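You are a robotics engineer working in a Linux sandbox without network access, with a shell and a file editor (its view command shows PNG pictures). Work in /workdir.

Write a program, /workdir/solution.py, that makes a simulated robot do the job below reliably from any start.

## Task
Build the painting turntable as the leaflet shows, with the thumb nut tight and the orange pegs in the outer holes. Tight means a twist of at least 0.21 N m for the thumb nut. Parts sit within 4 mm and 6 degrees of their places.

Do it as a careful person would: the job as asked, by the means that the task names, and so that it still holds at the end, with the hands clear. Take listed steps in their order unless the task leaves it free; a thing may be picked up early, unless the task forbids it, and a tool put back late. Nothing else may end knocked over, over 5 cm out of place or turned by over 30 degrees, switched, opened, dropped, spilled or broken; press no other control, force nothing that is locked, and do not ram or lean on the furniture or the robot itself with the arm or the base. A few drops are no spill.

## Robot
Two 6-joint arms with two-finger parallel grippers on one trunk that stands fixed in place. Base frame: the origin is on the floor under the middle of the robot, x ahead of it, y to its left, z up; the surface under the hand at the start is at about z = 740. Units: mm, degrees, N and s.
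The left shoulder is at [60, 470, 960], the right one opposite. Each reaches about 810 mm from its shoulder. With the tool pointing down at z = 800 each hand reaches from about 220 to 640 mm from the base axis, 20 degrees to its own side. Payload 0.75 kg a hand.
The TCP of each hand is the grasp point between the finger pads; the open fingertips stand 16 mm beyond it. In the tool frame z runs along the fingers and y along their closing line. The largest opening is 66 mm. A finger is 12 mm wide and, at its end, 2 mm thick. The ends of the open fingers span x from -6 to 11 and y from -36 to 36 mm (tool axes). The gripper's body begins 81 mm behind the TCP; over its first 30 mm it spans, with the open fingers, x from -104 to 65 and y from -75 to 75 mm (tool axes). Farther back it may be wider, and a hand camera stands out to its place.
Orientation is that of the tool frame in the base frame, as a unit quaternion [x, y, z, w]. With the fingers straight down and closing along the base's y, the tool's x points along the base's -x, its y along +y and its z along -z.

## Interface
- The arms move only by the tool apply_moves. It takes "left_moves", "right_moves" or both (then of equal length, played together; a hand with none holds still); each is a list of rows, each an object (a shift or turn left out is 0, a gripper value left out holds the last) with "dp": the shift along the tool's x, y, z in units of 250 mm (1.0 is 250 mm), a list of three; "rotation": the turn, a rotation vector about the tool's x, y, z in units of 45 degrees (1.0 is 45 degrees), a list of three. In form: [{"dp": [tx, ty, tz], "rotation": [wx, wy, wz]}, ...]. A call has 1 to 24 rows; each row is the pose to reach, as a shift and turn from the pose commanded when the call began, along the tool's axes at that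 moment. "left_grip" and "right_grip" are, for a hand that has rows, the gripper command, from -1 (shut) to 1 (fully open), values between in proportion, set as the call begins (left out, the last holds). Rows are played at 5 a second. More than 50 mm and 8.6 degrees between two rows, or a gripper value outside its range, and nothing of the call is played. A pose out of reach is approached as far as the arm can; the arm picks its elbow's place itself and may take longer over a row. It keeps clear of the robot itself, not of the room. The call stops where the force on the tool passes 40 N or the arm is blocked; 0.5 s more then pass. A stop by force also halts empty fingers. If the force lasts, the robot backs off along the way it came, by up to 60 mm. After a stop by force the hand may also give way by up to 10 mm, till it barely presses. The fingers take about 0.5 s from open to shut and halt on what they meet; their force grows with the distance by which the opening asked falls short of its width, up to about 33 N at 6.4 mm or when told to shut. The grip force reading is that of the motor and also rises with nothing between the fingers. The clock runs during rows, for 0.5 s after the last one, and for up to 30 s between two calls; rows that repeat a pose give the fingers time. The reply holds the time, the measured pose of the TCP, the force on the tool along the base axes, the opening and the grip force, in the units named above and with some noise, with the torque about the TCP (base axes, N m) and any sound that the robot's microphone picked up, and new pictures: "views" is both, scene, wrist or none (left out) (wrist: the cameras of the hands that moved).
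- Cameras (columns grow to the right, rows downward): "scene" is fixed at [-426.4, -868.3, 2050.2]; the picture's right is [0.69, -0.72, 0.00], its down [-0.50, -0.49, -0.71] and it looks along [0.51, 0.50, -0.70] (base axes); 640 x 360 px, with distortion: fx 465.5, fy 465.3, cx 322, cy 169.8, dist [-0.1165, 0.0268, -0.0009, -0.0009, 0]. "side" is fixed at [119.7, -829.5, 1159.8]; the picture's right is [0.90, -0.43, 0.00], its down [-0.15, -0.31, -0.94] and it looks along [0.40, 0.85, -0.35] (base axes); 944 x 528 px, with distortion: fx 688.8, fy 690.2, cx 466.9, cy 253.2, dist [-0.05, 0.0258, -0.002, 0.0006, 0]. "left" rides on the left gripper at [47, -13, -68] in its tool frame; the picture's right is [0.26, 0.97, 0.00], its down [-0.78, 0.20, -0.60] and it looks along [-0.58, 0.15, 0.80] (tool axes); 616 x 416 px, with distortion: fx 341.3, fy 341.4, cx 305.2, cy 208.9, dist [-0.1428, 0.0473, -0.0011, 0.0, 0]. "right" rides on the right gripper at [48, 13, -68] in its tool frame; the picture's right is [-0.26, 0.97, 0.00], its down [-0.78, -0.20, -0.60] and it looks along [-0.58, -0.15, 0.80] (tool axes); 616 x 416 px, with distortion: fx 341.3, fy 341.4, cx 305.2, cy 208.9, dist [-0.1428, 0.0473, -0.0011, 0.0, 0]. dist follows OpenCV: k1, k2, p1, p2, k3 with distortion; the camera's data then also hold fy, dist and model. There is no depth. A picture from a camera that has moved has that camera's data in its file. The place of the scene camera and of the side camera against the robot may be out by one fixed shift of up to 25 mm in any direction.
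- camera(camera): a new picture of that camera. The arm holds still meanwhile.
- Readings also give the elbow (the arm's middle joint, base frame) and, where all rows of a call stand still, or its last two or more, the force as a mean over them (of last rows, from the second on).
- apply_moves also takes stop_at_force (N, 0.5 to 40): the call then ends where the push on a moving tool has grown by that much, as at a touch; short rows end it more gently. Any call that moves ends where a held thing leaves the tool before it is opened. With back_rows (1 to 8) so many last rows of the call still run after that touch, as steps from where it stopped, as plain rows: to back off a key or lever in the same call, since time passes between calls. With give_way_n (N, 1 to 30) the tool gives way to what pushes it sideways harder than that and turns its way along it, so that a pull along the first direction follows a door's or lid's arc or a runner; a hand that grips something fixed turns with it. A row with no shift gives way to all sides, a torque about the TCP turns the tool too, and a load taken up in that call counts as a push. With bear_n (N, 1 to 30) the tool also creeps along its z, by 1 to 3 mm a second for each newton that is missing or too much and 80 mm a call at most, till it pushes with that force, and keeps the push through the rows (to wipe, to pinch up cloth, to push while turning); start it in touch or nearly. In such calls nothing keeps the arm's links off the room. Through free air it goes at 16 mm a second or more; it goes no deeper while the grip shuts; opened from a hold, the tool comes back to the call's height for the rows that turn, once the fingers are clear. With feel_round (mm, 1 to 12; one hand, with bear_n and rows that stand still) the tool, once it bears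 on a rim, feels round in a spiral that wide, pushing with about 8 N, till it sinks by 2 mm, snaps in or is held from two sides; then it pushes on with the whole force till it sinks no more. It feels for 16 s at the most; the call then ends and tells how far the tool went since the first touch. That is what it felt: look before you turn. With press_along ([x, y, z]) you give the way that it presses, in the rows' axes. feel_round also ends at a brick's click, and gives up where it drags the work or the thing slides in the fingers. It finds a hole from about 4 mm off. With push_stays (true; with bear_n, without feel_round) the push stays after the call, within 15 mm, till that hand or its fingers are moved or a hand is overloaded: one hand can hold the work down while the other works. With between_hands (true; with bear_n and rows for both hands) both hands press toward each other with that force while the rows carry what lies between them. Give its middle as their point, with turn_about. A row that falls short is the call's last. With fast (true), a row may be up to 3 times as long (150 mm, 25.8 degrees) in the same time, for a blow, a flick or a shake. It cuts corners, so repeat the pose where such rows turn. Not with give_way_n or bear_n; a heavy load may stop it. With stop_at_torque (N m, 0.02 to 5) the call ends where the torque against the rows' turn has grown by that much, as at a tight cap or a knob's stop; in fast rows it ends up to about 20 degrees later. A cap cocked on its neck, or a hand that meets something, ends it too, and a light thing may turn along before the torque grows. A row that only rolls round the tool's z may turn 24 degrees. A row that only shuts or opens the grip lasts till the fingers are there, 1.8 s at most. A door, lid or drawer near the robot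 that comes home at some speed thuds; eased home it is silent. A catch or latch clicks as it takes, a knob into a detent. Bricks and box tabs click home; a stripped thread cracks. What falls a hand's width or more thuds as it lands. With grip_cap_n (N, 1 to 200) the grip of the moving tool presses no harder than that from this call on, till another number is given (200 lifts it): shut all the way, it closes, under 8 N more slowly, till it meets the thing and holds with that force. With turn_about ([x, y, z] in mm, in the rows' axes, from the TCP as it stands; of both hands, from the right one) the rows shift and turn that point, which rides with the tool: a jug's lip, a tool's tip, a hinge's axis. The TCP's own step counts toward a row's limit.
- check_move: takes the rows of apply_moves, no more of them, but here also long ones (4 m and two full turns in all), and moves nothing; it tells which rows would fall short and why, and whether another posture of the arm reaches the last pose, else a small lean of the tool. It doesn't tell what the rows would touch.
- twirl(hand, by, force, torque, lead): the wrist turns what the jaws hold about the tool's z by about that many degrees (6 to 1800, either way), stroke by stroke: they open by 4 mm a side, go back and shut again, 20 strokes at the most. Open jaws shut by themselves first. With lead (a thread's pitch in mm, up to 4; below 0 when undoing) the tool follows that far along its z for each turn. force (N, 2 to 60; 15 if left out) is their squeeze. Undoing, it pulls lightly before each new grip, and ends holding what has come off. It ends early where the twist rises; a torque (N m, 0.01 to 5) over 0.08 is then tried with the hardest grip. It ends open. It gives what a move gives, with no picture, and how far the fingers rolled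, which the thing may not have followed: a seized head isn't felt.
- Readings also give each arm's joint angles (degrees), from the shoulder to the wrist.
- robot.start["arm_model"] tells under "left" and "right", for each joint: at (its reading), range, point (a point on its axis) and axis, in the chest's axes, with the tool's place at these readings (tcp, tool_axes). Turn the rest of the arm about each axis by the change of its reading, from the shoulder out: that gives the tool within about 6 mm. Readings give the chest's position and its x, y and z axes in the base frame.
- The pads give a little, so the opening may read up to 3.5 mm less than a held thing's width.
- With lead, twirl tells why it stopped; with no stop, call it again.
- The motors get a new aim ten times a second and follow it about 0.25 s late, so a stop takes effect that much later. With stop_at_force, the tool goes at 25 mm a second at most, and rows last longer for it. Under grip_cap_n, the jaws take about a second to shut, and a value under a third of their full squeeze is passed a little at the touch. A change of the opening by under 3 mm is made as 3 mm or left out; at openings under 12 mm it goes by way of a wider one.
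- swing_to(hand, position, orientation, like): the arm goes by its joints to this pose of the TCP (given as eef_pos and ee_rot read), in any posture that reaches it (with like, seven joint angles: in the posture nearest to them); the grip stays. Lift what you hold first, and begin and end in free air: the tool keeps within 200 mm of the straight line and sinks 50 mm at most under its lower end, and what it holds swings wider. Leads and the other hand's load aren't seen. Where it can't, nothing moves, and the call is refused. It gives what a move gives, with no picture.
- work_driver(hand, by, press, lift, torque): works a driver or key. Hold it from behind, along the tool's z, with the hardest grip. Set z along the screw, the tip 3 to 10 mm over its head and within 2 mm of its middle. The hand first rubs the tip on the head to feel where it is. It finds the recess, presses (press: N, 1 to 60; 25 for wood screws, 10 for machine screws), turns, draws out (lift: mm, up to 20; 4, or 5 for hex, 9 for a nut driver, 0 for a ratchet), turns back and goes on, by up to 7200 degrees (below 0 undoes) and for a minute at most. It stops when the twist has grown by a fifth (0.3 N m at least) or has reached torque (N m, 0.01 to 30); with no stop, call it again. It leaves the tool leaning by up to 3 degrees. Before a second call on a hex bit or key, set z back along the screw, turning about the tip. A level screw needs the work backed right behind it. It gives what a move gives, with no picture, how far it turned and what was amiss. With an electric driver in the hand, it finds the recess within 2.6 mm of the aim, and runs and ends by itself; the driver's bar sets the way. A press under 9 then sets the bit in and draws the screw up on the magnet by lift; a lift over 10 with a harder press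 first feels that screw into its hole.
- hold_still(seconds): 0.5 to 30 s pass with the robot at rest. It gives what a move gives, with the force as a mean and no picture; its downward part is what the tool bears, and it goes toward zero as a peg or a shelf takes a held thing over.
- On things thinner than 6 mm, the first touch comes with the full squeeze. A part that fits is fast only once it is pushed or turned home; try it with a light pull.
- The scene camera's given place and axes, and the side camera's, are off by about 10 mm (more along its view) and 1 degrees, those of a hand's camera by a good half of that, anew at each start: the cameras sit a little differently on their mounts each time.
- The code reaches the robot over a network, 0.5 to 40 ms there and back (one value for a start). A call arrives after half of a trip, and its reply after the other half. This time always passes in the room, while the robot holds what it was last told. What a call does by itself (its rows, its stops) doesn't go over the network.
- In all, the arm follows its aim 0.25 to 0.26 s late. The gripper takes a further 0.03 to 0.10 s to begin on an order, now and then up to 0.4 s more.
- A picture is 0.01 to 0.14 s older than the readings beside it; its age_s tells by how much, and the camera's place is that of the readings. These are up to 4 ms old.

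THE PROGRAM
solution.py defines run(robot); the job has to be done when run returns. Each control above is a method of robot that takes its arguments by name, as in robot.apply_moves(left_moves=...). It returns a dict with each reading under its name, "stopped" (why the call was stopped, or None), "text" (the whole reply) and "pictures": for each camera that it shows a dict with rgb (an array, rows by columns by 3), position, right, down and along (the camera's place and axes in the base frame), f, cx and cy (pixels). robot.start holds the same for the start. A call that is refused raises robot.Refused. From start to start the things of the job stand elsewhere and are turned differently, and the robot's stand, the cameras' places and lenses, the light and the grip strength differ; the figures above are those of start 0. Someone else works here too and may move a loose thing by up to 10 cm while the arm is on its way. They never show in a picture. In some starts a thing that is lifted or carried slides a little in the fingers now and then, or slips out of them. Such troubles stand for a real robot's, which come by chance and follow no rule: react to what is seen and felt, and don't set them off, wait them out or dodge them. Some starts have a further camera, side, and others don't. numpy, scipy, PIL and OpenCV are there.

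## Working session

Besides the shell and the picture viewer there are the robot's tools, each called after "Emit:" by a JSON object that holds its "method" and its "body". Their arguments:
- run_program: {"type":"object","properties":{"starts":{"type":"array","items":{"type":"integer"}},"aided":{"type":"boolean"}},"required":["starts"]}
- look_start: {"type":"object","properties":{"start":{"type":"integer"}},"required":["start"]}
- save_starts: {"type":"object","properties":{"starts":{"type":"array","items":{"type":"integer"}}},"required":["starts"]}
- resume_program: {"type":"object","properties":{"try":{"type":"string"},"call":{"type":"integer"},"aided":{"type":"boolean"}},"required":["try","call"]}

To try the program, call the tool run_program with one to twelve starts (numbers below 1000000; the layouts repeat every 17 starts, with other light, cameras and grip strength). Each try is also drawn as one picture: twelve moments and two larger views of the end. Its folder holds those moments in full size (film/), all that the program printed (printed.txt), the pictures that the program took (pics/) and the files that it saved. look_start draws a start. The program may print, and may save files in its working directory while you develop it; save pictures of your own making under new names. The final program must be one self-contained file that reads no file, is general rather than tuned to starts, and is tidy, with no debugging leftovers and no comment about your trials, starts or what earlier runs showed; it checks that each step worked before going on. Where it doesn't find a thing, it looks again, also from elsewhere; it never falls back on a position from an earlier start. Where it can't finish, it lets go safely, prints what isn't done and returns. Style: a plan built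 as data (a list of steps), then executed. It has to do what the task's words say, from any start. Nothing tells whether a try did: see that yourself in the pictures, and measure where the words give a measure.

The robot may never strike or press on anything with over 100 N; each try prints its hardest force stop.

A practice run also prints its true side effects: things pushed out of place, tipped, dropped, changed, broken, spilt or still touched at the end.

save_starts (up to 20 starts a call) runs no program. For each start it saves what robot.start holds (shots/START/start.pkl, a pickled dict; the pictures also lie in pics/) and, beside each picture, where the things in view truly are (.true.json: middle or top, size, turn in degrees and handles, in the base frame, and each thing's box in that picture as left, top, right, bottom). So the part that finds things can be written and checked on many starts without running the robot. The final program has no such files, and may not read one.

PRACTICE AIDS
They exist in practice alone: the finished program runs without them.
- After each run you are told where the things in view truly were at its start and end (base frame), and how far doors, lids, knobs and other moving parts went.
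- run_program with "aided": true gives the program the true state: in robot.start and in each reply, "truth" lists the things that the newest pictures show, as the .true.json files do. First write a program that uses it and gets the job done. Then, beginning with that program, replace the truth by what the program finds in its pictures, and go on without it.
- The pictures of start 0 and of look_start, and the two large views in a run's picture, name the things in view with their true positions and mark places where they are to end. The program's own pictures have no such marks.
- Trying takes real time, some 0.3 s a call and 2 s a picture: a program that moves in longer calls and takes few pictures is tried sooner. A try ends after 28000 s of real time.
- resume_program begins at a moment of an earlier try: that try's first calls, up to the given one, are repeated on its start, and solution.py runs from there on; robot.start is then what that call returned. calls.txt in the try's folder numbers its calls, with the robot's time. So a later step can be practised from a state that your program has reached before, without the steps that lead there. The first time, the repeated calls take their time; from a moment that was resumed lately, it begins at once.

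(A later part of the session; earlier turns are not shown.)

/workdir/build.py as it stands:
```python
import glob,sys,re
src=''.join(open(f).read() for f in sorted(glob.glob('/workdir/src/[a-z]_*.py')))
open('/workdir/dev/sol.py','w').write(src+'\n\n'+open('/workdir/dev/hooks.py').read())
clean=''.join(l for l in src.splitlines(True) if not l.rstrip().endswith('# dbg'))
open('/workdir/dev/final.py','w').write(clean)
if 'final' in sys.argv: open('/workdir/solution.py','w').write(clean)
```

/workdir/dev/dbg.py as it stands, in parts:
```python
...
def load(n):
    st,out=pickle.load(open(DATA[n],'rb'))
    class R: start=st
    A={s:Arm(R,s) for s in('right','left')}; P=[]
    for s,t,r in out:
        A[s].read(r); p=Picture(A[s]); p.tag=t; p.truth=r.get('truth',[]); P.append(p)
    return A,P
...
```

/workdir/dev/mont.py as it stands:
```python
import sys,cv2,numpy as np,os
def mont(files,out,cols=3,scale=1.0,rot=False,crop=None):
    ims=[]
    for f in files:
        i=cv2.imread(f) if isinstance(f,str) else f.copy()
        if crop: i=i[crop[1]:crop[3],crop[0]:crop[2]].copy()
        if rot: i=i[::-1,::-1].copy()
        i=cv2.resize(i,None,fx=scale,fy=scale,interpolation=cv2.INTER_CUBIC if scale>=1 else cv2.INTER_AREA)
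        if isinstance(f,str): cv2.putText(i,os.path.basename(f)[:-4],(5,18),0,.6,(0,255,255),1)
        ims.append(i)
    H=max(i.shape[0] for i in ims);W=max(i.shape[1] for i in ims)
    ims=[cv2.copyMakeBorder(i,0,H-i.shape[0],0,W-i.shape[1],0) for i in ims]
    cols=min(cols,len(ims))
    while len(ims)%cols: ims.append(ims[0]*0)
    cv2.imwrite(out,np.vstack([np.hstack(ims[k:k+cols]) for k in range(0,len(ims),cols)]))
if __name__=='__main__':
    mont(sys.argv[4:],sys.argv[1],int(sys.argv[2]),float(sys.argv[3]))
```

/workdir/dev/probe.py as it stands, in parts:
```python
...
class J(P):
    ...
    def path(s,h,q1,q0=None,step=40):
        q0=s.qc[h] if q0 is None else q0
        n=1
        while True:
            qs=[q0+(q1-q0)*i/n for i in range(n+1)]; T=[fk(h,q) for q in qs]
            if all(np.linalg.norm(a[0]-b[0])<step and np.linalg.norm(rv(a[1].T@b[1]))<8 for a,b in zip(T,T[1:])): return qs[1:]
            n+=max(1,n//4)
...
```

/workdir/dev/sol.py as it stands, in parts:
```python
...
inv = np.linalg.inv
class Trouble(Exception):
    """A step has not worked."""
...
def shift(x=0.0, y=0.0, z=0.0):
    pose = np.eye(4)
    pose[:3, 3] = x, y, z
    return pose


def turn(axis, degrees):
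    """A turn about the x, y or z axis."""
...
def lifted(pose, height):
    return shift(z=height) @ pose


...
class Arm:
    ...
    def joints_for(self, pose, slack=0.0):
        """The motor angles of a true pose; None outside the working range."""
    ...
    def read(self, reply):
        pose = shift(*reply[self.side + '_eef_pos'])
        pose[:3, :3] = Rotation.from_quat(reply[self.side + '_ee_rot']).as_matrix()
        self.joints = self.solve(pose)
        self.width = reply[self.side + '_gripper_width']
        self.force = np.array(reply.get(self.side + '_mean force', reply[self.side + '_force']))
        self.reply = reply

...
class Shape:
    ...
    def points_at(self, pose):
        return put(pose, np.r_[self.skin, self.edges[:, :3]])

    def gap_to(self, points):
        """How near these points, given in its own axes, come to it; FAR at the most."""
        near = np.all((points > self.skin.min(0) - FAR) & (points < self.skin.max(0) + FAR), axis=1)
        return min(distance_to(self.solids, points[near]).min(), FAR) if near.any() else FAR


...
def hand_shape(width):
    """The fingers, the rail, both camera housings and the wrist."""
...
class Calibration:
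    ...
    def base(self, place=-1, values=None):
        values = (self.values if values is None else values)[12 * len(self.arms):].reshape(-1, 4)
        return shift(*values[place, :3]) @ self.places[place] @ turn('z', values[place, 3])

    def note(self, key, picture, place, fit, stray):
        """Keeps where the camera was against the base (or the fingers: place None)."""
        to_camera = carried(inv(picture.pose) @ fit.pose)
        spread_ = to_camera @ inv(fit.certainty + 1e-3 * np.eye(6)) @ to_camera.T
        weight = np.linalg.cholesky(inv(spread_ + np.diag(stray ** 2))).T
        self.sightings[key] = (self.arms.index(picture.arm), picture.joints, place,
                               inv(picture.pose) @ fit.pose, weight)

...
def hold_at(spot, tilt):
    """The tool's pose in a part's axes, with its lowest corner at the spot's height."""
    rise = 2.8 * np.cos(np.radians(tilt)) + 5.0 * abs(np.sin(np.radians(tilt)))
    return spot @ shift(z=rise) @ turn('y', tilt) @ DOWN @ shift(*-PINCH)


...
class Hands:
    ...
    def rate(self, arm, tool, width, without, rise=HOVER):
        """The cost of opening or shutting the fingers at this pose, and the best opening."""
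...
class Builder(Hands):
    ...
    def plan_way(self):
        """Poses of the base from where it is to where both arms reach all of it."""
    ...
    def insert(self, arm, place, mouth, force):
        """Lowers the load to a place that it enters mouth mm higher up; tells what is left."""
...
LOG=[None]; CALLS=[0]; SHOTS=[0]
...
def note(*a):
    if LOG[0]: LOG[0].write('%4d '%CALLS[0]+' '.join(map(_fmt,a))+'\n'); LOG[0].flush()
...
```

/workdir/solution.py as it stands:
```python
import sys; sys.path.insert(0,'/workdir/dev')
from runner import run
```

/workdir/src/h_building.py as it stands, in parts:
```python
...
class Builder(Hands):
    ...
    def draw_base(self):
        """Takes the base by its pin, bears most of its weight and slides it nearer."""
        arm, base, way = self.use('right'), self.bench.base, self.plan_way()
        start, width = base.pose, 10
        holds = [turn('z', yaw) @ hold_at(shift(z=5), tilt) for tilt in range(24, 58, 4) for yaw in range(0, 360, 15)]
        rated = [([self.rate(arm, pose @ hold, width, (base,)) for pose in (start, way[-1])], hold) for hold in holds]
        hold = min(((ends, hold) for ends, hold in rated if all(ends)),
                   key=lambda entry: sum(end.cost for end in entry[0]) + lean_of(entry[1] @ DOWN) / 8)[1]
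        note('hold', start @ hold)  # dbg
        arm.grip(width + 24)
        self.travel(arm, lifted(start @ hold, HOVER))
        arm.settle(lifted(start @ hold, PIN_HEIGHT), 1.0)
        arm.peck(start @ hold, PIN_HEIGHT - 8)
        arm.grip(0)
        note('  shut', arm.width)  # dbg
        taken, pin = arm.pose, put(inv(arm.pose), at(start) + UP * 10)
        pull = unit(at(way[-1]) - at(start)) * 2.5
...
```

```bash
cd /workdir; grep -n "hold" runs/022_start3/log.txt | head -3; cat > dev/off.py <<'E'
import os
os.environ.setdefault('OMP_NUM_THREADS','1'); os.environ.setdefault('OPENBLAS_NUM_THREADS','1')
import sys; sys.path.insert(0,'/workdir/dev')
from dbg import *
import runner,sol
sol.LOG[0]=None
def state(f): return runner.load(f,None)
E
cat > tmp/d1.py <<'E'
import sys; sys.path.insert(0,'/workdir/dev')
from off import *
b=state('/workdir/runs/024_start5/state_3_115.pkl')
arm=b.arms['right']; base=b.bench.base; way=b.plan_way(); start=base.pose
for tilt in range(24,58,8):
  for yaw in range(0,360,15):
    h=turn('z',yaw)@hold_at(shift(z=5),tilt)
    r=[]
    for p in (start,way[-1]):
        tool=p@h; j=[arm.joints_for(lifted(tool,z),-2) for z in (0,50)]
        hand=hand_shape(22)
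        gaps={t.shape.name:round(min(t.shape.gap_to(hand.points_at(inv(t.pose)@lifted(tool,4))),30),1) for t in b.bench.things}
        r.append((None if j[0] is None else j[0].round(), j[1] is not None,{k:v for k,v in gaps.items() if v<20}))
    if r[0][0] is not None: print(tilt,yaw,r)
E
python3 tmp/d1.py
```

```text
6:  75       . r z789.5 e [-2.5 -1.  -3.9] r [-0.5  0.6  0. ] dq [ 0.1   0.24  0.06  0.26  0.4  -0.26] tr [ 0.1 -0.1  0.6 -0.6 -0.9  0.4] F [-5. -6.  3.] hold 
8:  77       . r z786.0 e [-0.2 -0.1  0.1] r [-0.2  0.1 -0.3] dq [ 0.05  0.23 -0.53  0.09  0.58  0.01] tr [ 0.1 -0.4  0.5 -1.  -0.9 -0. ] F [ -9. -11.   1.] hold [0 0 2]
9:  78       . r z786.0 e [-0.1 -0.2  0.2] r [-0.3 -0.1 -0.2] dq [ 0.11  0.19 -0.36 -0.29  0.48  0.2 ] tr [ 0.1 -0.6  0.1 -1.3 -0.9 -0.2] F [-8. -9. -2.] hold [0 0 4]
40 210 [(array([  49.,   60.,   53.,  -24.,   30., -141.]), True, {'base': np.float64(6.0)}), (array([ 74.,  45.,  85., -58.,  36., -82.]), True, {'robot stand': np.float64(-25.0)})]
40 240 [(array([ 41.,  61.,  52.,  23.,  31., 148.]), True, {'base': np.float64(6.0)}), (None, False, {'robot stand': np.float64(14.5)})]
48 195 [(array([  53.,   63.,   52.,  -53.,   35., -102.]), True, {'base': np.float64(5.9)}), (array([ 78.,  51.,  77., -64.,  52., -65.]), True, {'robot stand': np.float64(-43.4)})]
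48 210 [(array([  49.,   58.,   62.,  -48.,   19., -118.]), True, {'base': np.float64(5.5)}), (array([ 76.,  45.,  89., -76.,  37., -63.]), True, {'robot stand': np.float64(-39.0)})]
48 240 [(array([ 41.,  58.,  61.,  46.,  20., 125.]), True, {'base': np.float64(5.5)}), (None, False, {'robot stand': np.float64(12.3)})]
48 255 [(array([ 37.,  63.,  51.,  50.,  36., 111.]), True, {'base': np.float64(5.9)}), (None, False, {})]
56 195 [(array([ 54.,  62.,  58., -75.,  32., -80.]), True, {'base': np.float64(5.9)}), (array([ 80.,  53.,  78., -74.,  55., -55.]), True, {'robot stand': np.float64(-38.1)})]
56 255 [(array([36., 63., 57., 71., 34., 90.]), True, {'base': np.float64(5.9)}), (None, False, {'bearing': np.float64(19.9)})]
```

```bash
cd /workdir; cat > tmp/d1.py <<'E'
import sys; sys.path.insert(0,'/workdir/dev')
from off import *
b=state('/workdir/runs/024_start5/state_3_115.pkl')
arm=b.arms['right']; base=b.bench.base; way=b.plan_way(); start=base.pose
for tilt in list(range(24,58,4))+list(range(-24,-58,-4)):
  for yaw in range(0,360,15):
    h=turn('z',yaw)@hold_at(shift(z=5),tilt)
    g=b.rate(arm,start@h,10,(base,))
    if g:
        ok=[b.rate(arm,p@h,10,(base,)) for p in way[::3]+way[-1:]]
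        print(tilt,yaw,round(g.cost,1),''.join('#' if o else '.' for o in ok), ok[-1] and round(ok[-1].cost,1), arm.joints_for(start@h).round())
E
python3 tmp/d1.py; head -8 runs/022_start3/log.txt | cut -c1-200; ls tmp/*.py | tr '\n' ' '
```

```text
36 210 2.1 ##########... None [  48.   62.   47.  -18.   37. -147.]
36 240 2.0 ######....... None [ 42.  63.  46.  17.  38. 155.]
40 210 3.3 ##########... None [  49.   60.   53.  -24.   30. -141.]
40 240 3.2 ####......... None [ 41.  61.  52.  23.  31. 148.]
44 195 1.9 #########.... None [  52.   64.   48.  -44.   38. -112.]
44 210 4.3 ##########... None [  49.   59.   58.  -34.   24. -132.]
44 240 4.2 ##........... None [ 41.  59.  57.  32.  25. 139.]
44 255 6.1 ########..... None [ 37.  64.  47.  41.  40. 120.]
48 195 2.6 #########.... None [  53.   63.   52.  -53.   35. -102.]
48 210 5.3 ##########... None [  49.   58.   62.  -48.   19. -118.]
48 240 5.1 #............ None [ 41.  58.  61.  46.  20. 125.]
52 195 3.9 #########.... None [ 54.  62.  56. -64.  33. -91.]
-36 30 1.8 ############# 2.0 [ 48.  63.  44. -18.  39.  32.]
-36 45 2.2 #######.##### 4.0 [45. 62. 47. -1. 35.  4.]
-36 60 1.8 #######...... None [ 42.  64.  44.  16.  39. -24.]
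-40 30 2.9 ############# 2.3 [ 48.  61.  51. -24.  31.  38.]
-40 45 3.6 ###.......### 4.4 [45. 60. 54. -0. 26.  3.]
-40 60 2.7 ####......... None [ 41.  61.  50.  22.  32. -30.]
-44 15 1.6 ############# 1.8 [ 52.  64.  47. -42.  39.  67.]
-44 30 3.9 ############# 2.5 [ 49.  59.  56. -32.  25.  47.]
-44 45 4.8 ..........### 4.7 [45. 58. 59.  0. 19.  3.]
-44 60 3.8 ##........... None [ 41.  60.  56.  31.  26. -39.]
-48 15 2.3 ############# 2.6 [ 53.  63.  51. -52.  35.  77.]
-48 30 4.8 ############# 3.0 [ 49.  58.  60. -45.  20.  60.]
-48 60 4.6 #............ None [ 41.  59.  60.  44.  21. -52.]
-48 75 2.0 ########..... None [ 37.  63.  50.  49.  37. -67.]
-52 15 2.6 ############# 3.6 [ 53.  62.  55. -63.  33.  87.]
-52 75 2.4 #########.... None [ 36.  63.  54.  59.  35. -78.]
-56 15 2.8 ############. None [ 54.  62.  58. -74.  32.  98.]
-56 75 2.6 ##########... None [ 36.  63.  56.  70.  34. -88.]
  68 (549.5 -37.0 789.5 y-1.0 l146.0)
  69   travel right 0 3.70 21.10
  72       . r z817.5 e [-0.6  0.2 -2. ] r [0.1 0.6 0. ] dq [-0.09  0.31 -0.45  0.72  0.28 -0.55] tr [ 0.2  0.2  0.7 -0.8 -0.4  0.6] F [ 0. -0.  1.]  
  73       . r z817.5 e [ 0.5 -0.6  0. ] r [-0.  -0.2 -0.1] dq [-0.   -0.02  0.12 -0.31 -0.08  0.31] tr [ 0.2  0.2  0.5 -0.4 -0.3  0.3] F [2. 1. 1.]  
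  74       . r z801.5 e [-0.5 -0.9 -1.5] r [-0.3 -0.  -0.4] dq [ 0.08  0.2  -0.1  -0.29  0.33  0.44] tr [ 0.1  0.   0.7 -0.2 -0.6 -0. ] F [ 0. -1.  2.]  
  75       . r z789.5 e [-2.5 -1.  -3.9] r [-0.5  0.6  0. ] dq [ 0.1   0.24  0.06  0.26  0.4  -0.26] tr [ 0.1 -0.1  0.6 -0.6 -0.9  0.4] F [-5. -6.  3.] hold 
  76 shut 9.60
  77       . r z786.0 e [-0.2 -0.1  0.1] r [-0.2  0.1 -0.3] dq [ 0.05  0.23 -0.53  0.09  0.58  0.01] tr [ 0.1 -0.4  0.5 -1.  -0.9 -0. ] F [ -9. -11.   1.] hold [0 0 2]
tmp/c1.py tmp/c2.py tmp/c3.py tmp/c4.py tmp/c5.py tmp/c6.py tmp/d1.py tmp/f1.py tmp/f2.py tmp/g1.py tmp/p1.py tmp/p2.py tmp/t1.py tmp/t10.py tmp/t11.py tmp/t2.py tmp/t3.py tmp/t4.py tmp/t5.py tmp/t6.py tmp/t7.py tmp/t8.py tmp/t9.py tmp/v1.py tmp/w1.py tmp/w2.py tmp/x1.py tmp/x2.py tmp/x3.py tmp/x4.py tmp/x5.py tmp/x6.py tmp/x7.py 
```

```bash
cd /workdir; python3 - <<'E'
f='src/h_building.py'; s=open(f).read()
old=s[s.index("        holds = [turn('z', yaw) @ hold_at(shift(z=5), tilt)"):s.index("        note('hold', start @ hold)")]
new='''        best = np.inf, None
        for tilt, yaw in itertools.product(range(12, 58, 4), range(-15, 90, 8)):
            hold, cost = turn('z', yaw) @ hold_at(shift(z=5), -tilt), tilt / 8
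            for pose in [start] + way[::-6]:
                grasp = cost < best[0] and self.rate(arm, pose @ hold, width, (base,))
                cost = max(cost, tilt / 8 + grasp.cost) if grasp else np.inf
            best = min(best, (cost, hold), key=lambda entry: entry[0])
        hold = best[1]
        if hold is None:
            raise Trouble('the pin of the base is out of reach')
'''
s=s.replace(old,new); open(f,'w').write(s)
E
python3 build.py; echo '{"state":"/workdir/runs/024_start5/state_3_115.pkl"}' > dev/cfg.json
```

```text
(no output)
```

Emit:
{"method": "resume_program", "body": {"try": "024_start5", "call": 115}}

```text
start 5: the program ran to its end; ended at 482 s after 143 calls; force stops 0; side effects: none; picture: runs/025_start5/film.png
truly, at the start (base frame, mm): ball bearing middle [398.0, 79.0, 744.0], turned 139.0 degrees; turntable hub middle [290.0, -99.0, 764.0], turned -37.0 degrees; cross arm middle [452.0, -211.0, 746.0], turned -19.0 degrees; cross arm middle [682.0, -297.0, 746.0], turned -15.0 degrees; canvas peg middle [411.0, -319.0, 756.0], turned 104.0 degrees; grooved post middle [458.0, 407.0, 788.0], turned -81.0 degrees; splash panel middle [471.0, 308.0, 788.0], turned 11.0 degrees; canvas peg middle [418.0, -372.0, 756.0], turned -11.0 degrees; grooved post middle [624.0, 318.0, 788.0], turned -72.0 degrees; splash panel middle [478.0, 273.0, 788.0], turned 11.0 degrees; canvas peg middle [549.0, -140.0, 756.0], turned -7.0 degrees; grooved post middle [659.0, 256.0, 788.0], turned -86.0 degrees; splash panel middle [485.0, 237.0, 788.0], turned 11.0 degrees; canvas peg middle [637.0, -160.0, 756.0], turned -155.0 degrees; grooved post middle [654.0, 420.0, 788.0], turned -106.0 degrees; splash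 panel middle [491.0, 202.0, 788.0], turned 11.0 degrees
truly, at the end (base frame, mm): ball bearing middle [332.0, 46.0, 772.0], turned 134.0 degrees; turntable hub middle [332.0, 46.0, 801.0], turned 176.0 degrees; cross arm middle [452.0, -211.0, 746.0], turned -19.0 degrees; cross arm middle [682.0, -297.0, 746.0], turned -15.0 degrees; canvas peg middle [411.0, -319.0, 756.0], turned 104.0 degrees; grooved post middle [458.0, 407.0, 788.0], turned -81.0 degrees; splash panel middle [471.0, 308.0, 788.0], turned 11.0 degrees; canvas peg middle [418.0, -372.0, 756.0], turned -11.0 degrees; grooved post middle [624.0, 318.0, 788.0], turned -72.0 degrees; splash panel middle [478.0, 273.0, 788.0], turned 11.0 degrees; canvas peg middle [549.0, -140.0, 756.0], turned -7.0 degrees; grooved post middle [659.0, 256.0, 788.0], turned -86.0 degrees; splash panel middle [485.0, 237.0, 788.0], turned 11.0 degrees; canvas peg middle [637.0, -160.0, 756.0], turned -155.0 degrees; grooved post middle [654.0, 420.0, 788.0], turned -106.0 degrees; splash panel middle [491.0, 202.0, 788.0], turned 11.0 degrees
done wall 139 cpu 34 calls 258
```

```bash
cd /workdir; grep -v travel runs/025_start5/log.txt | cut -c1-200; ls runs/025_start5/snaps
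```

```text
 115 === step 3 draw_base wall 0 cpu 1
 115 hold (551.8 16.6 790.4 y-163.0 l136.0)
 118       . r z819.4 e [ 0.8 -1.4 -1.3] r [-0.   0.1 -0.2] dq [-0.12  0.05  0.1  -0.04 -0.06  0.13] tr [-0.   0.5  0.4 -0.1 -0.4 -0. ] F [1. 1. 2.]  
 119       . r z819.4 e [ 0.4 -0.1 -0.3] r [-0.   0.1 -0.2] dq [-0.02  0.16 -0.31  0.14  0.24 -0.06] tr [-0.   0.3  0.7 -0.3 -0.6  0.1] F [ 0. -0.  2.]  
 120       . r z790.4 e [-0.3 -0.6 -1.7] r [-0.1  0.3 -0.1] dq [-0.03  0.15 -0.11  0.3   0.16 -0.18] tr [-0.   0.2  0.2 -0.5 -0.7  0.2] F [-4. -5.  2.] hold 
 121   shut 9.70
 122       . r z788.0 e [0.  0.1 0.1] r [-0.3  0.2 -0.1] dq [ 0.04  0.28 -0.77  0.64  0.78 -0.78] tr [ 0.8 -0.6  0.5 -1.6 -1.5  0.8] F [-6. -8.  0.] hold [-1.  0.  4.]
 123       . r z788.0 e [0.2 0.5 0.3] r [-0.2 -0.3  0. ] dq [ 0.11  0.17 -0.31 -0.4   0.25  0.13] tr [ 1.6 -1.1 -0.4 -1.4 -1.2 -0.1] F [-2. -8. -4.] hold [-2.  0.  9.]
 123     drag [558.9   19.31   0.  ] [-6.86 -0.56  0.  ] -0.02 [ 1.6 -1.1 -0.4 -1.4 -1.2 -0.1] [-2.2 -8.1 -4.2] 9.70 779.17
 124     drag [558.93  19.56   0.  ] [-13.59  -0.81   0.  ] -0.11 [ 1.8 -1.8  0.8 -1.2 -1.2  0.2] [ 7.   5.  -3.6] 9.70 779.12
 125     drag [553.91  18.33   0.  ] [-15.28   0.42   0.  ] 0.07 [ 2.1 -2.   1.  -0.7 -0.9 -0.2] [13.  10.5 -7.6] 9.70 779.48
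 126     drag [547.64  16.57   0.  ] [-9.01  2.18  0.  ] 0.14 [ 2.4 -2.1  1.2 -0.6 -0.8 -0.1] [13.9  9.7 -7.1] 9.70 779.50
 127     drag [543.95  15.87   0.  ] [-12.02   2.88   0.  ] 0.26 [ 2.5 -2.1  1.2 -0.4 -1.   0. ] [12.8  9.1 -7.4] 9.70 779.59
 128     drag [538.48  15.52   0.  ] [-13.24   3.23   0.  ] 0.59 [ 2.8 -1.9  0.8 -0.2 -0.6 -0.8] [11.9  7.1 -6.3] 9.70 779.51
 129     drag [533.49  15.14   0.  ] [-14.95   3.61   0.  ] 0.81 [ 3.1 -2.   1.  -0.2 -0.7 -0.8] [12.9  7.2 -6.5] 9.70 779.51
 130     drag [526.    15.07   0.  ] [-7.47  3.68  0.  ] 0.73 [ 3.3 -1.9  0.8 -0.1 -0.8 -0.9] [12.6  4.9 -5.5] 9.70 779.72
 131     drag [523.71  15.46   0.  ] [-11.88   3.29   0.  ] 0.63 [ 3.6 -1.9  0.9 -0.2 -0.8 -0.8] [11.4  5.7 -6.6] 9.70 779.92
 132     drag [517.15  16.33   0.  ] [-12.02   2.41   0.  ] 0.48 [ 3.7 -1.8  0.6  0.1 -0.7 -1.1] [12.4  4.5 -6.3] 9.70 780.13
 133     drag [510.8   17.19   0.  ] [-12.38   1.56   0.  ] 0.40 [ 3.7 -1.9  0.7  0.3 -0.8 -1.2] [12.8  5.2 -5.9] 9.70 780.14
 134     drag [503.44  18.19   0.  ] [-11.72   0.55   0.  ] -0.29 [ 3.8 -1.9  1.  -0.8 -0.9  0.5] [12.4  4.9 -6. ] 9.70 780.10
 135     drag [496.17  18.74   0.  ] [-11.15   0.     0.  ] -0.27 [ 3.8 -1.9  1.  -0.8 -0.9  0.6] [12.5  5.  -6.4] 9.70 780.20
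 136     drag [487.42  19.93   0.  ] [-9.1  -1.19  0.  ] -0.51 [ 3.6 -1.8  0.7 -0.6 -0.7  0.5] [11.5  5.3 -6.9] 9.70 780.20
 137     drag [481.47  20.39   0.  ] [-9.85 -1.64  0.  ] -0.49 [ 3.5 -1.8  0.8 -0.5 -0.6  0.4] [11.6  5.7 -7.8] 9.70 780.31
 138     drag [474.4   20.84   0.  ] [-9.49 -2.1   0.  ] -0.37 [ 3.3 -1.9  1.  -0.6 -0.7  0.5] [11.9  6.  -7.1] 9.70 780.41
 139     drag [467.93  20.11   0.  ] [-9.71 -1.37  0.  ] -0.40 [ 3.3 -1.8  0.8 -0.4 -0.6  0.4] [11.1  5.4 -6.8] 9.70 780.62
 140     drag [461.89  19.99   0.  ] [-10.38  -1.25   0.  ] -0.53 [ 3.2 -1.8  0.7  0.  -0.3  0.1] [10.2  4.2 -5.5] 9.70 780.55
 141     drag [453.71  20.12   0.  ] [-8.91 -1.37  0.  ] -0.15 [ 3.  -1.8  0.7 -0.2 -0.6 -0. ] [11.2  5.3 -5.7] 9.70 780.63
 142     drag [448.43  19.57   0.  ] [-10.32  -0.82   0.  ] -0.11 [ 2.9 -1.9  0.9 -0.3 -0.8  0.2] [10.9  5.9 -8.1] 9.70 780.72
 143     drag [441.9   19.44   0.  ] [-10.49  -0.7    0.  ] -0.14 [ 2.9 -1.8  0.8  0.1 -0.7 -0.2] [10.3  6.8 -6.9] 9.70 780.95
 144     drag [435.93  18.94   0.  ] [-11.23  -0.19   0.  ] -0.27 [ 3.  -1.8  0.6  0.2 -0.4 -0.2] [10.   6.4 -7.5] 9.70 781.06
 145     drag [428.85  18.76   0.  ] [-10.85  -0.01   0.  ] 0.02 [ 2.9 -1.8  0.8  0.  -0.8 -0.1] [10.6  6.6 -7.3] 9.70 781.05
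 146     drag [423.64  17.87   0.  ] [-12.07   2.75   0.  ] -0.61 [ 3.1 -1.7  0.7 -0.1 -0.4  0.2] [11.8  7.2 -9.4] 9.70 780.94
 147     drag [417.64  18.22   0.  ] [-12.5    4.27   0.  ] -0.76 [ 3.3 -1.6  0.6 -0.3 -0.3  0.4] [10.   4.5 -7.9] 9.70 781.11
 148     drag [410.17  20.09   0.  ] [-11.46   4.29   0.  ] -0.60 [ 3.3 -1.6  0.4 -0.2 -0.3 -0.1] [ 9.4  3.9 -8.7] 9.70 781.08
 149     drag [404.04  22.47   0.  ] [-11.75   3.78   0.  ] -0.95 [ 3.4 -1.5  0.4 -0.1 -0.3  0. ] [10.3  2.4 -6.2] 9.70 781.47
 150     drag [396.31  24.43   0.  ] [-10.46   3.69   0.  ] -0.63 [ 3.3 -1.5  0.2  0.3 -0.4 -1. ] [ 7.4  3.9 -7. ] 9.70 781.66
 151     drag [389.27  27.66   0.  ] [-9.84  2.34  0.  ] -1.13 [ 3.2 -1.5  0.2  0.3 -0.3 -0.9] [ 7.2  0.6 -6.6] 9.70 781.54
 152     drag [380.96  29.     0.  ] [-7.96  2.87  0.  ] -1.19 [ 3.  -1.3  0.2 -0.2 -0.5 -0.5] [ 5.1 -2.8 -1.7] 9.70 781.99
 153     drag [374.69  30.69   0.  ] [-8.12  3.06  0.  ] -1.72 [ 2.9 -1.2 -0.2 -0.1 -0.4 -0.2] [ 3.2 -5.7 -2.1] 9.70 781.97
 154     drag [367.13  32.89   0.  ] [-6.99  2.73  0.  ] -1.48 [ 2.7 -0.9 -0.4 -0.6 -0.2 -0.2] [ 4.1 -4.6 -8.7] 9.70 782.29
 155     drag [354.58  38.34   0.  ] [-0.87 -0.85  0.  ] -2.22 [ 1.9 -0.6 -0.8 -0.7  0.1 -0.4] [ 1.  -6.7 -9. ] 9.70 782.54
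 156     drag [345.04  42.87   0.  ] [ 2.24 -3.5   0.  ] -2.65 [ 0.8 -0.7 -0.5 -1.1 -0.3 -0. ] [ 0.2 -9.3 -7.4] 9.70 782.70
 157     drag [343.79  42.8    0.  ] [-2.93 -1.55  0.  ] -2.56 [ 0.5 -0.8 -0.6 -0.7 -0.1 -0.4] [ 0.6 -6.9 -8.8] 9.70 782.52
 158     drag [342.16  41.9    0.  ] [-7.73  1.23  0.  ] -2.30 [ 0.6 -0.7 -0.7 -0.6  0.  -0.1] [-0.2 -7.  -8.1] 9.70 782.79
 159     drag [338.72  41.78   0.  ] [-10.72   3.22   0.  ] -1.89 [ 0.7 -0.6 -0.7 -0.8  0.1  0.2] [ 0.1 -8.4 -7.3] 9.70 782.96
 160     drag [335.09  42.87   0.  ] [-7.09  2.13  0.  ] -0.77 [ 1.  -0.7 -0.4 -1.1 -0.1  0.5] [-0.2 -8.7 -7.8] 9.70 783.01
 161     drag [331.6   43.36   0.  ] [-3.6   1.64  0.  ] -0.62 [ 1.2 -0.6 -0.7 -0.9  0.1  0.6] [ 1.3 -6.6 -7.2] 9.70 783.00
 162     drag [327.5   45.21   0.  ] [ 0.5  -0.21  0.  ] -0.22 [ 0.8 -0.8 -0.4 -0.7 -0.4  0.2] [-0.1 -7.6 -8. ] 9.70 783.22
 164       . r z792.3 e [ 0.  -0.1 -0.1] r [-0. -0. -0.] dq [-0.   -0.    0.03 -0.02 -0.02  0.03] tr [-0.2 -0.3  0.3 -0.2 -0.4 -0.1] F [-1.  2. -1.] hold 
 164 dragged (327.5 45.2 768.9 y-6.8 l0.0)
 166       . r z800.6 e [ 0.1 -0.3 -4. ] r [-0.5  0.1  0.4] dq [-0.07  0.44 -0.12  0.05 -0.2  -0.52] tr [-0.1 -1.5  0.7 -0.2 -0.1  0.3] F [ 2.  4. -3.] hold 
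 167       . r z814.6 e [ 0.1  0.7 -3.3] r [-0.4  0.1  0.6] dq [-0.08  0.36 -0.07 -0.06 -0.46 -0.53] tr [-0.1 -1.4  0.7 -0.1  0.1  0.4] F [ 2.  6. -4.]  
 168       . r z832.6 e [ 0.8 -0.6 -1.8] r [-0.5  0.1  0. ] dq [-0.1   0.29 -0.26  0.24  0.17 -0.52] tr [-0.  -1.4  0.4 -0.3 -0.4  0.5] F [ 0.  3. -2.]  
 168 === step 4 measure_base wall 31 cpu 2
 171   base right (60, 20, 260, 0) [(331.2 46.5 770.0 y-4.5 l0.2) m0.82 s0.78 t1.00]
 173   base right (60, 5, 230, 150) [(330.9 44.8 769.0 y-4.3 l0.1) m0.94 s0.73 t1.00]
 175   base right (0, 30, 230, 60) [(331.8 45.6 769.3 y-4.5 l0.2) m0.94 s0.55 t1.00]
 178   base right (60, 10, 230, -90) [(331.0 46.3 769.5 y-4.5 l0.4) m0.85 s0.69 t1.00]
 178 calibrated right (331.5 45.8 769.1 y-4.5 l0.0) [-0.65 -0.34  0.58  1.37  0.14 -4.92] [1.17 0.57 0.86 0.8  1.41 1.03 0.89 1.2  0.87 1.07 1.16 0.87 0.61 0.7  0.71 0.83 1.4  0.81 1.07 0.73 1.29]
 182   base left (60, 20, 260, 0) [(331.2 44.6 767.5 y-4.5 l0.4) m0.85 s0.70 t1.00]
 184   base left (60, 5, 230, 150) [(331.4 45.6 767.6 y-4.4 l0.4) m0.80 s0.79 t1.00]
 186   base left (0, 30, 230, 60) [(332.1 46.3 767.5 y-4.3 l0.4) m0.93 s0.55 t1.00]
 189   base left (60, 10, 230, -90) [(331.3 45.3 767.4 y-4.3 l0.4) m0.83 s0.58 t1.00]
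 189 calibrated left (331.5 45.7 768.2 y-4.4 l0.0) [ 0.45 -0.01 -0.46 -1.7   0.9  -0.37] [1.1  0.54 0.9  1.24 1.81 1.05 0.73 1.34 0.75 1.04 0.99 1.11 0.56 0.94 0.81 0.71 1.45 1.15 0.86 0.87 1.6  1.47 
 189 === step 5 fit_bearing wall 63 cpu 13
 190   grasp bearing (269.9 -175.2 739.9 y-135.0 l0.0) tool (273.5 -171.6 757.4 y-135.0 l168.0) cost 8.08 opening 52
 193   see bearing [(270.4 -175.2 739.5 y-135.0 l0.0) m0.97 s1.00 t1.00] moved [ 0.5 -0.1 -0.4]
 194       . r z768.7 e [1.3 1.  2.3] r [ 0.2 -0.6 -0.1] dq [ 0.1  -0.46  0.13 -0.36 -0.24  0.52] tr [-0.1  0.6  0.6  0.2 -0.2 -0.4] F [-0.  1.  2.]  
 195       . r z768.7 e [-0.4  0.1  0.1] r [-0.  -0.1 -0. ] dq [ 0.11 -0.06  0.07 -0.1  -0.04  0.21] tr [-0.2  0.6  0.5  0.3 -0.2 -0.5] F [-0.  1.  3.]  
 196   see bearing [(270.2 -175.1 739.5 y-135.0 l0.0) m0.96 s1.00 t0.98] moved [-0.2  0.1 -0. ]
 198       . r z757.0 e [-0.1 -0.1  0.4] r [ 0.   0.3 -0.2] dq [-0.13  0.   -0.09  0.29  0.22 -0.16] tr [-0.   0.6  0.1 -0.1 -0.4 -0.3] F [-2. -2.  3.] hold 
 199   shut 28.30 28.50 error [-0.17  0.01  0.36  0.24 -0.17 -0.14]
 200       . r z765.3 e [-0.1  0.4 -0.5] r [-0.   0.  -0.1] dq [ 0.04  0.11 -0.07  0.04 -0.04  0.1 ] tr [-0.2 -0.9  0.1  0.2  0.  -0.3] F [ 0.  0. -4.] hold 
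 201       . r z779.3 e [-0.4  0.4 -1.1] r [-0.   0.1 -0.1] dq [ 0.01  0.22 -0.11  0.14 -0.01 -0.03] tr [-0.2 -1.   0.2 -0.  -0.  -0.2] F [ 0. -0. -3.]  
 202       . r z797.3 e [-0.7  0.2 -0.4] r [-0.   0.3  0.1] dq [-0.02  0.13 -0.09  0.23  0.16 -0.26] tr [-0.1 -1.   0.2 -0.2 -0.2  0. ] F [ 1.  1. -4.]  
 203   load bearing [(269.7 -174.6 779.4 y-135.0 l0.4) m0.98 s0.86 t1.00] change [ 0.19 -0.16 -0.11  0.   -0.07  0.  ] width 28.30
 206   load bearing [(333.0 45.9 814.2 y-4.6 l0.4) m0.92 s0.86 t0.28] change [-0.08 -0.02  0.02 -0.04  0.3  -0.01] width 28.30
 207       . r z819.9 e [ 2.3 -0.9 -2.9] r [-0.6  0.1 -0.2] dq [-0.21  0.84 -1.09 -0.07  0.77 -0.2 ] tr [ 0.1 -0.3  1.7  0.1 -1.   0. ] F [-1.  0.  1.]  
 208       . r z819.9 e [0.3 0.2 0.3] r [0.1 0.3 0.1] dq [-0.14  0.01 -0.13  0.36  0.04 -0.4 ] tr [ 0.2 -0.3  1.7 -0.3 -1.   0.4] F [-1.  0.  2.]  
 210       . r z808.9 e [-0.8  0.8  0.3] r [ 0.2 -0.3  0.2] dq [ 0.18 -0.21  0.39 -0.27 -0.44  0.13] tr [-0.1 -0.   1.3  0.1 -0.5  0.1] F [1. 1. 1.] hold 
 211       . r z803.9 e [-0.9  1.  -0.4] r [ 0.2 -0.3  0.2] dq [ 0.2  -0.11  0.34 -0.28 -0.48  0.17] tr [-0.1 -0.1  1.3  0.1 -0.5  0.1] F [-0.  2.  1.] hold 
 212       . r z798.9 e [-0.8  0.9  0.3] r [ 0.1 -0.3  0.1] dq [ 0.2  -0.03  0.07 -0.3  -0.16  0.26] tr [-0.1 -0.2  1.6  0.1 -0.8  0. ] F [0. 1. 1.] hold 
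 213       . r z793.9 e [-1.2  0.8  0.3] r [ 0.1 -0.2  0.1] dq [ 0.2  -0.08  0.13 -0.19 -0.15  0.23] tr [-0.1 -0.2  1.5  0.  -0.8  0. ] F [-0.  1.  1.] hold 
 214       . r z788.9 e [-1.1  0.6  0.1] r [ 0.1 -0.2  0. ] dq [ 0.18 -0.1   0.22 -0.21 -0.21  0.25] tr [-0.1 -0.1  1.5  0.  -0.8  0. ] F [1. 1. 2.] hold 
 215       . r z783.9 e [-0.6  1.4  2.3] r [ 0.2 -0.4  0.1] dq [ 0.24 -0.21  0.03 -0.4  -0.07  0.34] tr [-0.1 -0.   1.6  0.2 -0.9 -0.1] F [-1. -1.  6.] hold 
 216       . r z778.9 e [-0.6  1.4  7.2] r [ 0.1 -0.4  0.2] dq [ 0.24 -0.68 -0.02 -0.35  0.42  0.1 ] tr [-0.1  0.4  1.7  0.2 -1.4  0.2] F [-4. -6. 10.] hold 
 217       . r z785.1 e [-1.3  0.7  1.3] r [ 0.3  0.4 -0.3] dq [-0.01 -0.16  0.    0.46  0.08  0.1 ] tr [ 0.1 -0.5  1.8  0.7 -0.8 -0. ] F [1. 1. 6.] hold [-0. -0. -8.]
 217   lowered bearing left 0.48 mouth 29.00 at (-1.4 0.6 0.5 y-0.3 l0.5)
 218       . r z785.4 e [-0.6  1.   2.4] r [0.2 0.3 0.1] dq [-0.03 -0.18 -0.18  0.37  0.2  -0.27] tr [ 0.2 -1.5  1.3 -0.4 -1.   0.3] F [-2. -4. -1.] hold 
 221       . r z796.8 e [ 0.3 -0.2 -2.7] r [-0.2  0.  -0.1] dq [-0.01  0.44 -0.32 -0.06  0.12  0.11] tr [ 0.1 -2.1  1.5  0.  -0.9 -0. ] F [ 3.  8. -3.] hold 
 222       . r z810.8 e [-0.2  0.1 -4.7] r [-0.2 -0.2  0. ] dq [ 0.12  0.54 -0.09 -0.32 -0.26  0.24] tr [ 0.  -2.2  1.3  0.3 -0.5 -0.2] F [ 2.  4. -3.]  
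 223       . r z828.8 e [-0.5 -0.7 -4.1] r [-0.4  0.1 -0.1] dq [ 0.06  0.51 -0.19 -0.11  0.13  0.12] tr [ 0.  -2.3  1.4  0.1 -0.8 -0.1] F [ 0.  2. -4.]  
 224   see bearing [(331.2 46.6 768.9 y-4.4 l0.0) m0.96 s1.00 t0.88] moved [ 0.3 -0.2 -1.5]
 224 fitted bearing (-0.4 0.9 0.7 y-0.0 l0.0)
 224 === step 6 fit_hub wall 105 cpu 27
 224   grasp hub (319.8 -299.9 738.2 y30.6 l0.0) tool (321.1 -295.0 764.2 y-104.4 l168.0) cost 5.39 opening 66
 227   see hub [(319.6 -299.3 737.2 y31.3 l0.0) m0.77 s1.00 t0.96] moved [-0.3  0.6 -1. ]
 228       . r z805.4 e [-4.8  0.6  2.6] r [ 0.9 -0.2 -0.4] dq [ 0.18 -1.25  1.22  0.78 -0.66  0.04] tr [-0.1  0.7  0.5 -0.8 -0.3  0.1] F [0. 1. 2.]  
 229       . r z805.4 e [-0.9 -0.   0.3] r [-0.2  0.1  0.3] dq [ 0.18 -0.03  0.02 -0.13  0.22 -0.02] tr [-0.3  0.6  0.6 -0.6 -0.6  0.1] F [ 1. -0.  3.]  
 230   see hub [(319.6 -299.3 737.3 y31.4 l0.0) m0.78 s1.00 t0.96] moved [-0.   0.   0.1]
 232       . r z763.3 e [-0.6  0.7  0.2] r [ 0.2  0.1 -0.2] dq [ 0.03 -0.08  0.04  0.3  -0.03  0.01] tr [-0.2  0.7  0.6 -1.  -0.5  0.1] F [1. 1. 2.] hold 
 233   shut 57.50 29.70 error [ 0.42 -0.72  0.35  0.14  0.15 -0.2 ]
 234       . r z771.2 e [-0.9  0.2 -0.9] r [0.2 0.2 0.2] dq [-0.03  0.05  0.15  0.28 -0.25 -0.4 ] tr [-0.2 -0.9  0.5 -0.8 -0.   0.3] F [ 3.  2. -7.] hold 
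 235       . r z785.2 e [-0.3  0.4 -1.2] r [0.1 0.  0. ] dq [ 0.05  0.18  0.02  0.06 -0.21 -0.03] tr [-0.2 -1.   0.1 -0.6 -0.1 -0. ] F [-0.  0. -6.]  
 236       . r z803.2 e [-0.4  0.4 -0.8] r [0.1 0.1 0.3] dq [ 0.03  0.09  0.06  0.11 -0.18 -0.3 ] tr [-0.2 -1.   0.1 -0.7 -0.   0.2] F [ 0.  0. -7.]  
 237   load hub [(319.6 -298.0 777.9 y31.9 l0.8) m0.81 s0.83 t0.85] change [-0.55 -0.29 -1.07  0.21 -0.8   0.31] width 57.50
 240   load hub [(334.8 43.0 811.9 y-95.1 l1.1) m0.73 s0.83 t0.77] change [-0.23 -0.02  0.05 -0.09 -0.21  0.35] width 57.50
 241       . r z827.5 e [ 3.9 -3.2 -5.5] r [-1.  -0.5 -0.3] dq [-0.17  0.68 -0.42 -0.97  0.22  0.38] tr [-0.1 -0.2  1.   0.4 -0.6 -0.3] F [-2. -2. -1.]  
 242       . r z827.5 e [ 1.5 -0.5 -0. ] r [-0.1 -0.  -0.2] dq [-0.14  0.11 -0.22 -0.07  0.14  0.09] tr [ 0.1 -0.2  1.2  0.3 -0.7 -0.4] F [0. 1. 0.]  
 243       . r z827.5 e [ 0.5 -0.2  0.6] r [-0.2  0.  -0.3] dq [-0.03  0.08 -0.3  -0.1   0.31  0.39] tr [ 0.  -0.3  1.4  0.4 -1.  -0.8] F [ 1.  1. -0.]  
 244       . r z827.5 e [ 0.1 -0.3 -1. ] r [ 0.1  0.  -0.1] dq [-0.05 -0.07  0.35  0.1  -0.34 -0.05] tr [ 0.1 -0.1  0.9  0.3 -0.5 -0.5] F [ 1.  1. -0.]  
 246       . r z816.5 e [ 0.3 -0.7 -1. ] r [-0.4  0.   0.2] dq [ 0.01  0.32 -0.47 -0.25  0.5  -0.  ] tr [ 0.  -0.5  1.6  0.6 -1.2 -0.5] F [ 0. -1. -0.] hold 
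 247       . r z811.5 e [ 0.7 -0.5  0.4] r [-0.2 -0.1  0.1] dq [-0.02  0.08 -0.27 -0.22  0.31 -0.03] tr [ 0.1 -0.3  1.4  0.5 -1.  -0.5] F [0. 0. 0.] hold 
 248       . r z806.5 e [ 0.5 -0.5  0.8] r [-0.2 -0.1  0.1] dq [ 0.    0.01 -0.22 -0.23  0.32  0.01] tr [ 0.  -0.2  1.4  0.5 -1.  -0.5] F [ 1. -1.  0.] hold 
 249       . r z801.5 e [ 0.5 -0.5  0.4] r [-0.2 -0.1  0.1] dq [ 0.    0.04 -0.2  -0.23  0.27  0.02] tr [ 0.  -0.2  1.3  0.5 -0.9 -0.6] F [ 1. -0. -0.] hold 
 250       . r z796.5 e [ 0.7 -0.3  4.8] r [-0.2 -0.1  0.1] dq [-0.01 -0.26 -0.49 -0.28  0.85  0.15] tr [ 0.1  0.1  1.6  0.6 -1.5 -0.7] F [-1. -3.  8.] hold 
 251       . r z800.3 e [ 0.7 -0.3  1. ] r [-0.2 -0.1  0.1] dq [-0.01  0.07 -0.37 -0.24  0.41  0.04] tr [ 0.1 -0.6  1.6 -0.7 -0.8 -0.4] F [3. 5. 7.] hold [-0. -0. -8.]
 251   lowered hub left 7.80 mouth 29.00 at (0.8 -0.3 7.8 y-89.9 l0.2)
 252       . r z800.3 e [ 0.7 -0.4  1.1] r [-0.2 -0.1  0.1] dq [-0.01  0.04 -0.33 -0.24  0.4   0.04] tr [ 0.1 -1.6  1.   0.6 -0.9 -0.4] F [ 4.  5. -0.] hold 
 255       . r z810.7 e [-0.6  0.1 -3.4] r [-0.4  0.3 -0.1] dq [ 0.03  0.68 -0.68  0.05  0.45  0.19] tr [ 0.  -2.3  1.3  0.2 -0.9 -0.5] F [ 1.  1. -3.] hold 
 256       . r z824.7 e [-0.9  0.5 -3.2] r [-0.5  0.4  0. ] dq [ 0.07  0.85 -1.04  0.03  0.76  0.2 ] tr [-0.  -2.4  1.7  0.2 -1.2 -0.5] F [ 2.  2. -3.]  
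 257       . r z842.7 e [-0.2  0.2 -2.9] r [-0.  -0.1  0.1] dq [ 0.06  0.21  0.14 -0.07 -0.35 -0.11] tr [-0.  -2.   0.8  0.3 -0.3 -0.3] F [ 1.  2. -4.]  
 258   see hub [(332.2 45.0 775.6 y-94.0 l0.0) m0.86 s1.00 t0.91] moved [-0.2 -0.2 -0.5]
 258 fitted hub (0.7 -0.6 7.4 y-89.6 l0.0)
0193_see_bearing.jpg
0196_see_bearing.jpg
0203_load_bearing.jpg
0206_load_bearing.jpg
0209_hover.jpg
0219_down.jpg
0224_see_bearing.jpg
0227_see_hub.jpg
0230_see_hub.jpg
0237_load_hub.jpg
0240_load_hub.jpg
0245_hover.jpg
0253_down.jpg
0258_see_hub.jpg
```

View /workdir/runs/025_start5/film.png

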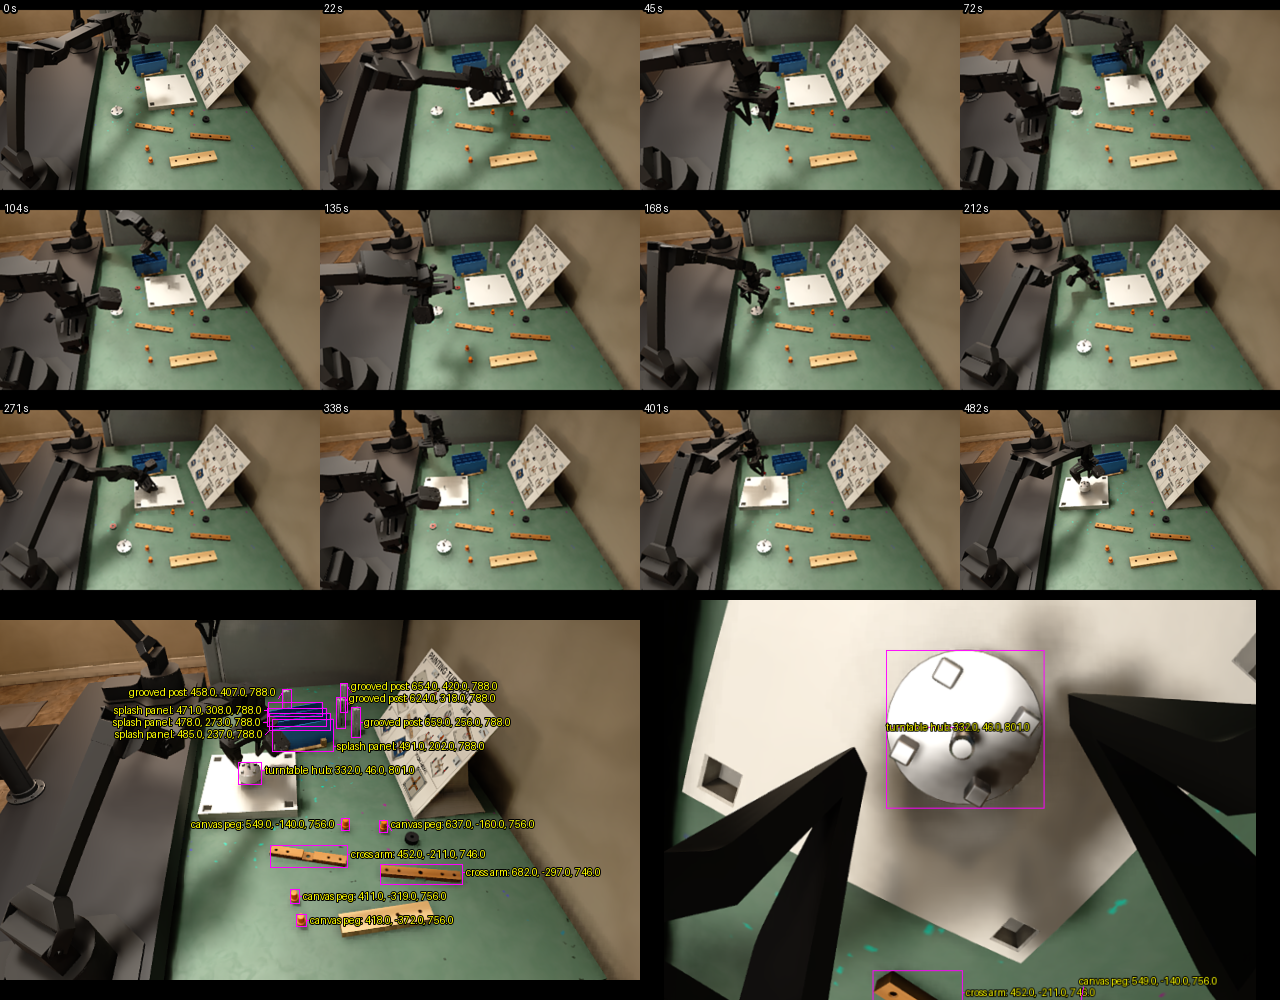

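```bash
cd /workdir; S=runs/025_start5/snaps; python3 dev/mont.py tmp/m.jpg 3 0.5 $S/0206* $S/0209* $S/0219* $S/0237* $S/0245* $S/0258*
```

```text
(no output)
```

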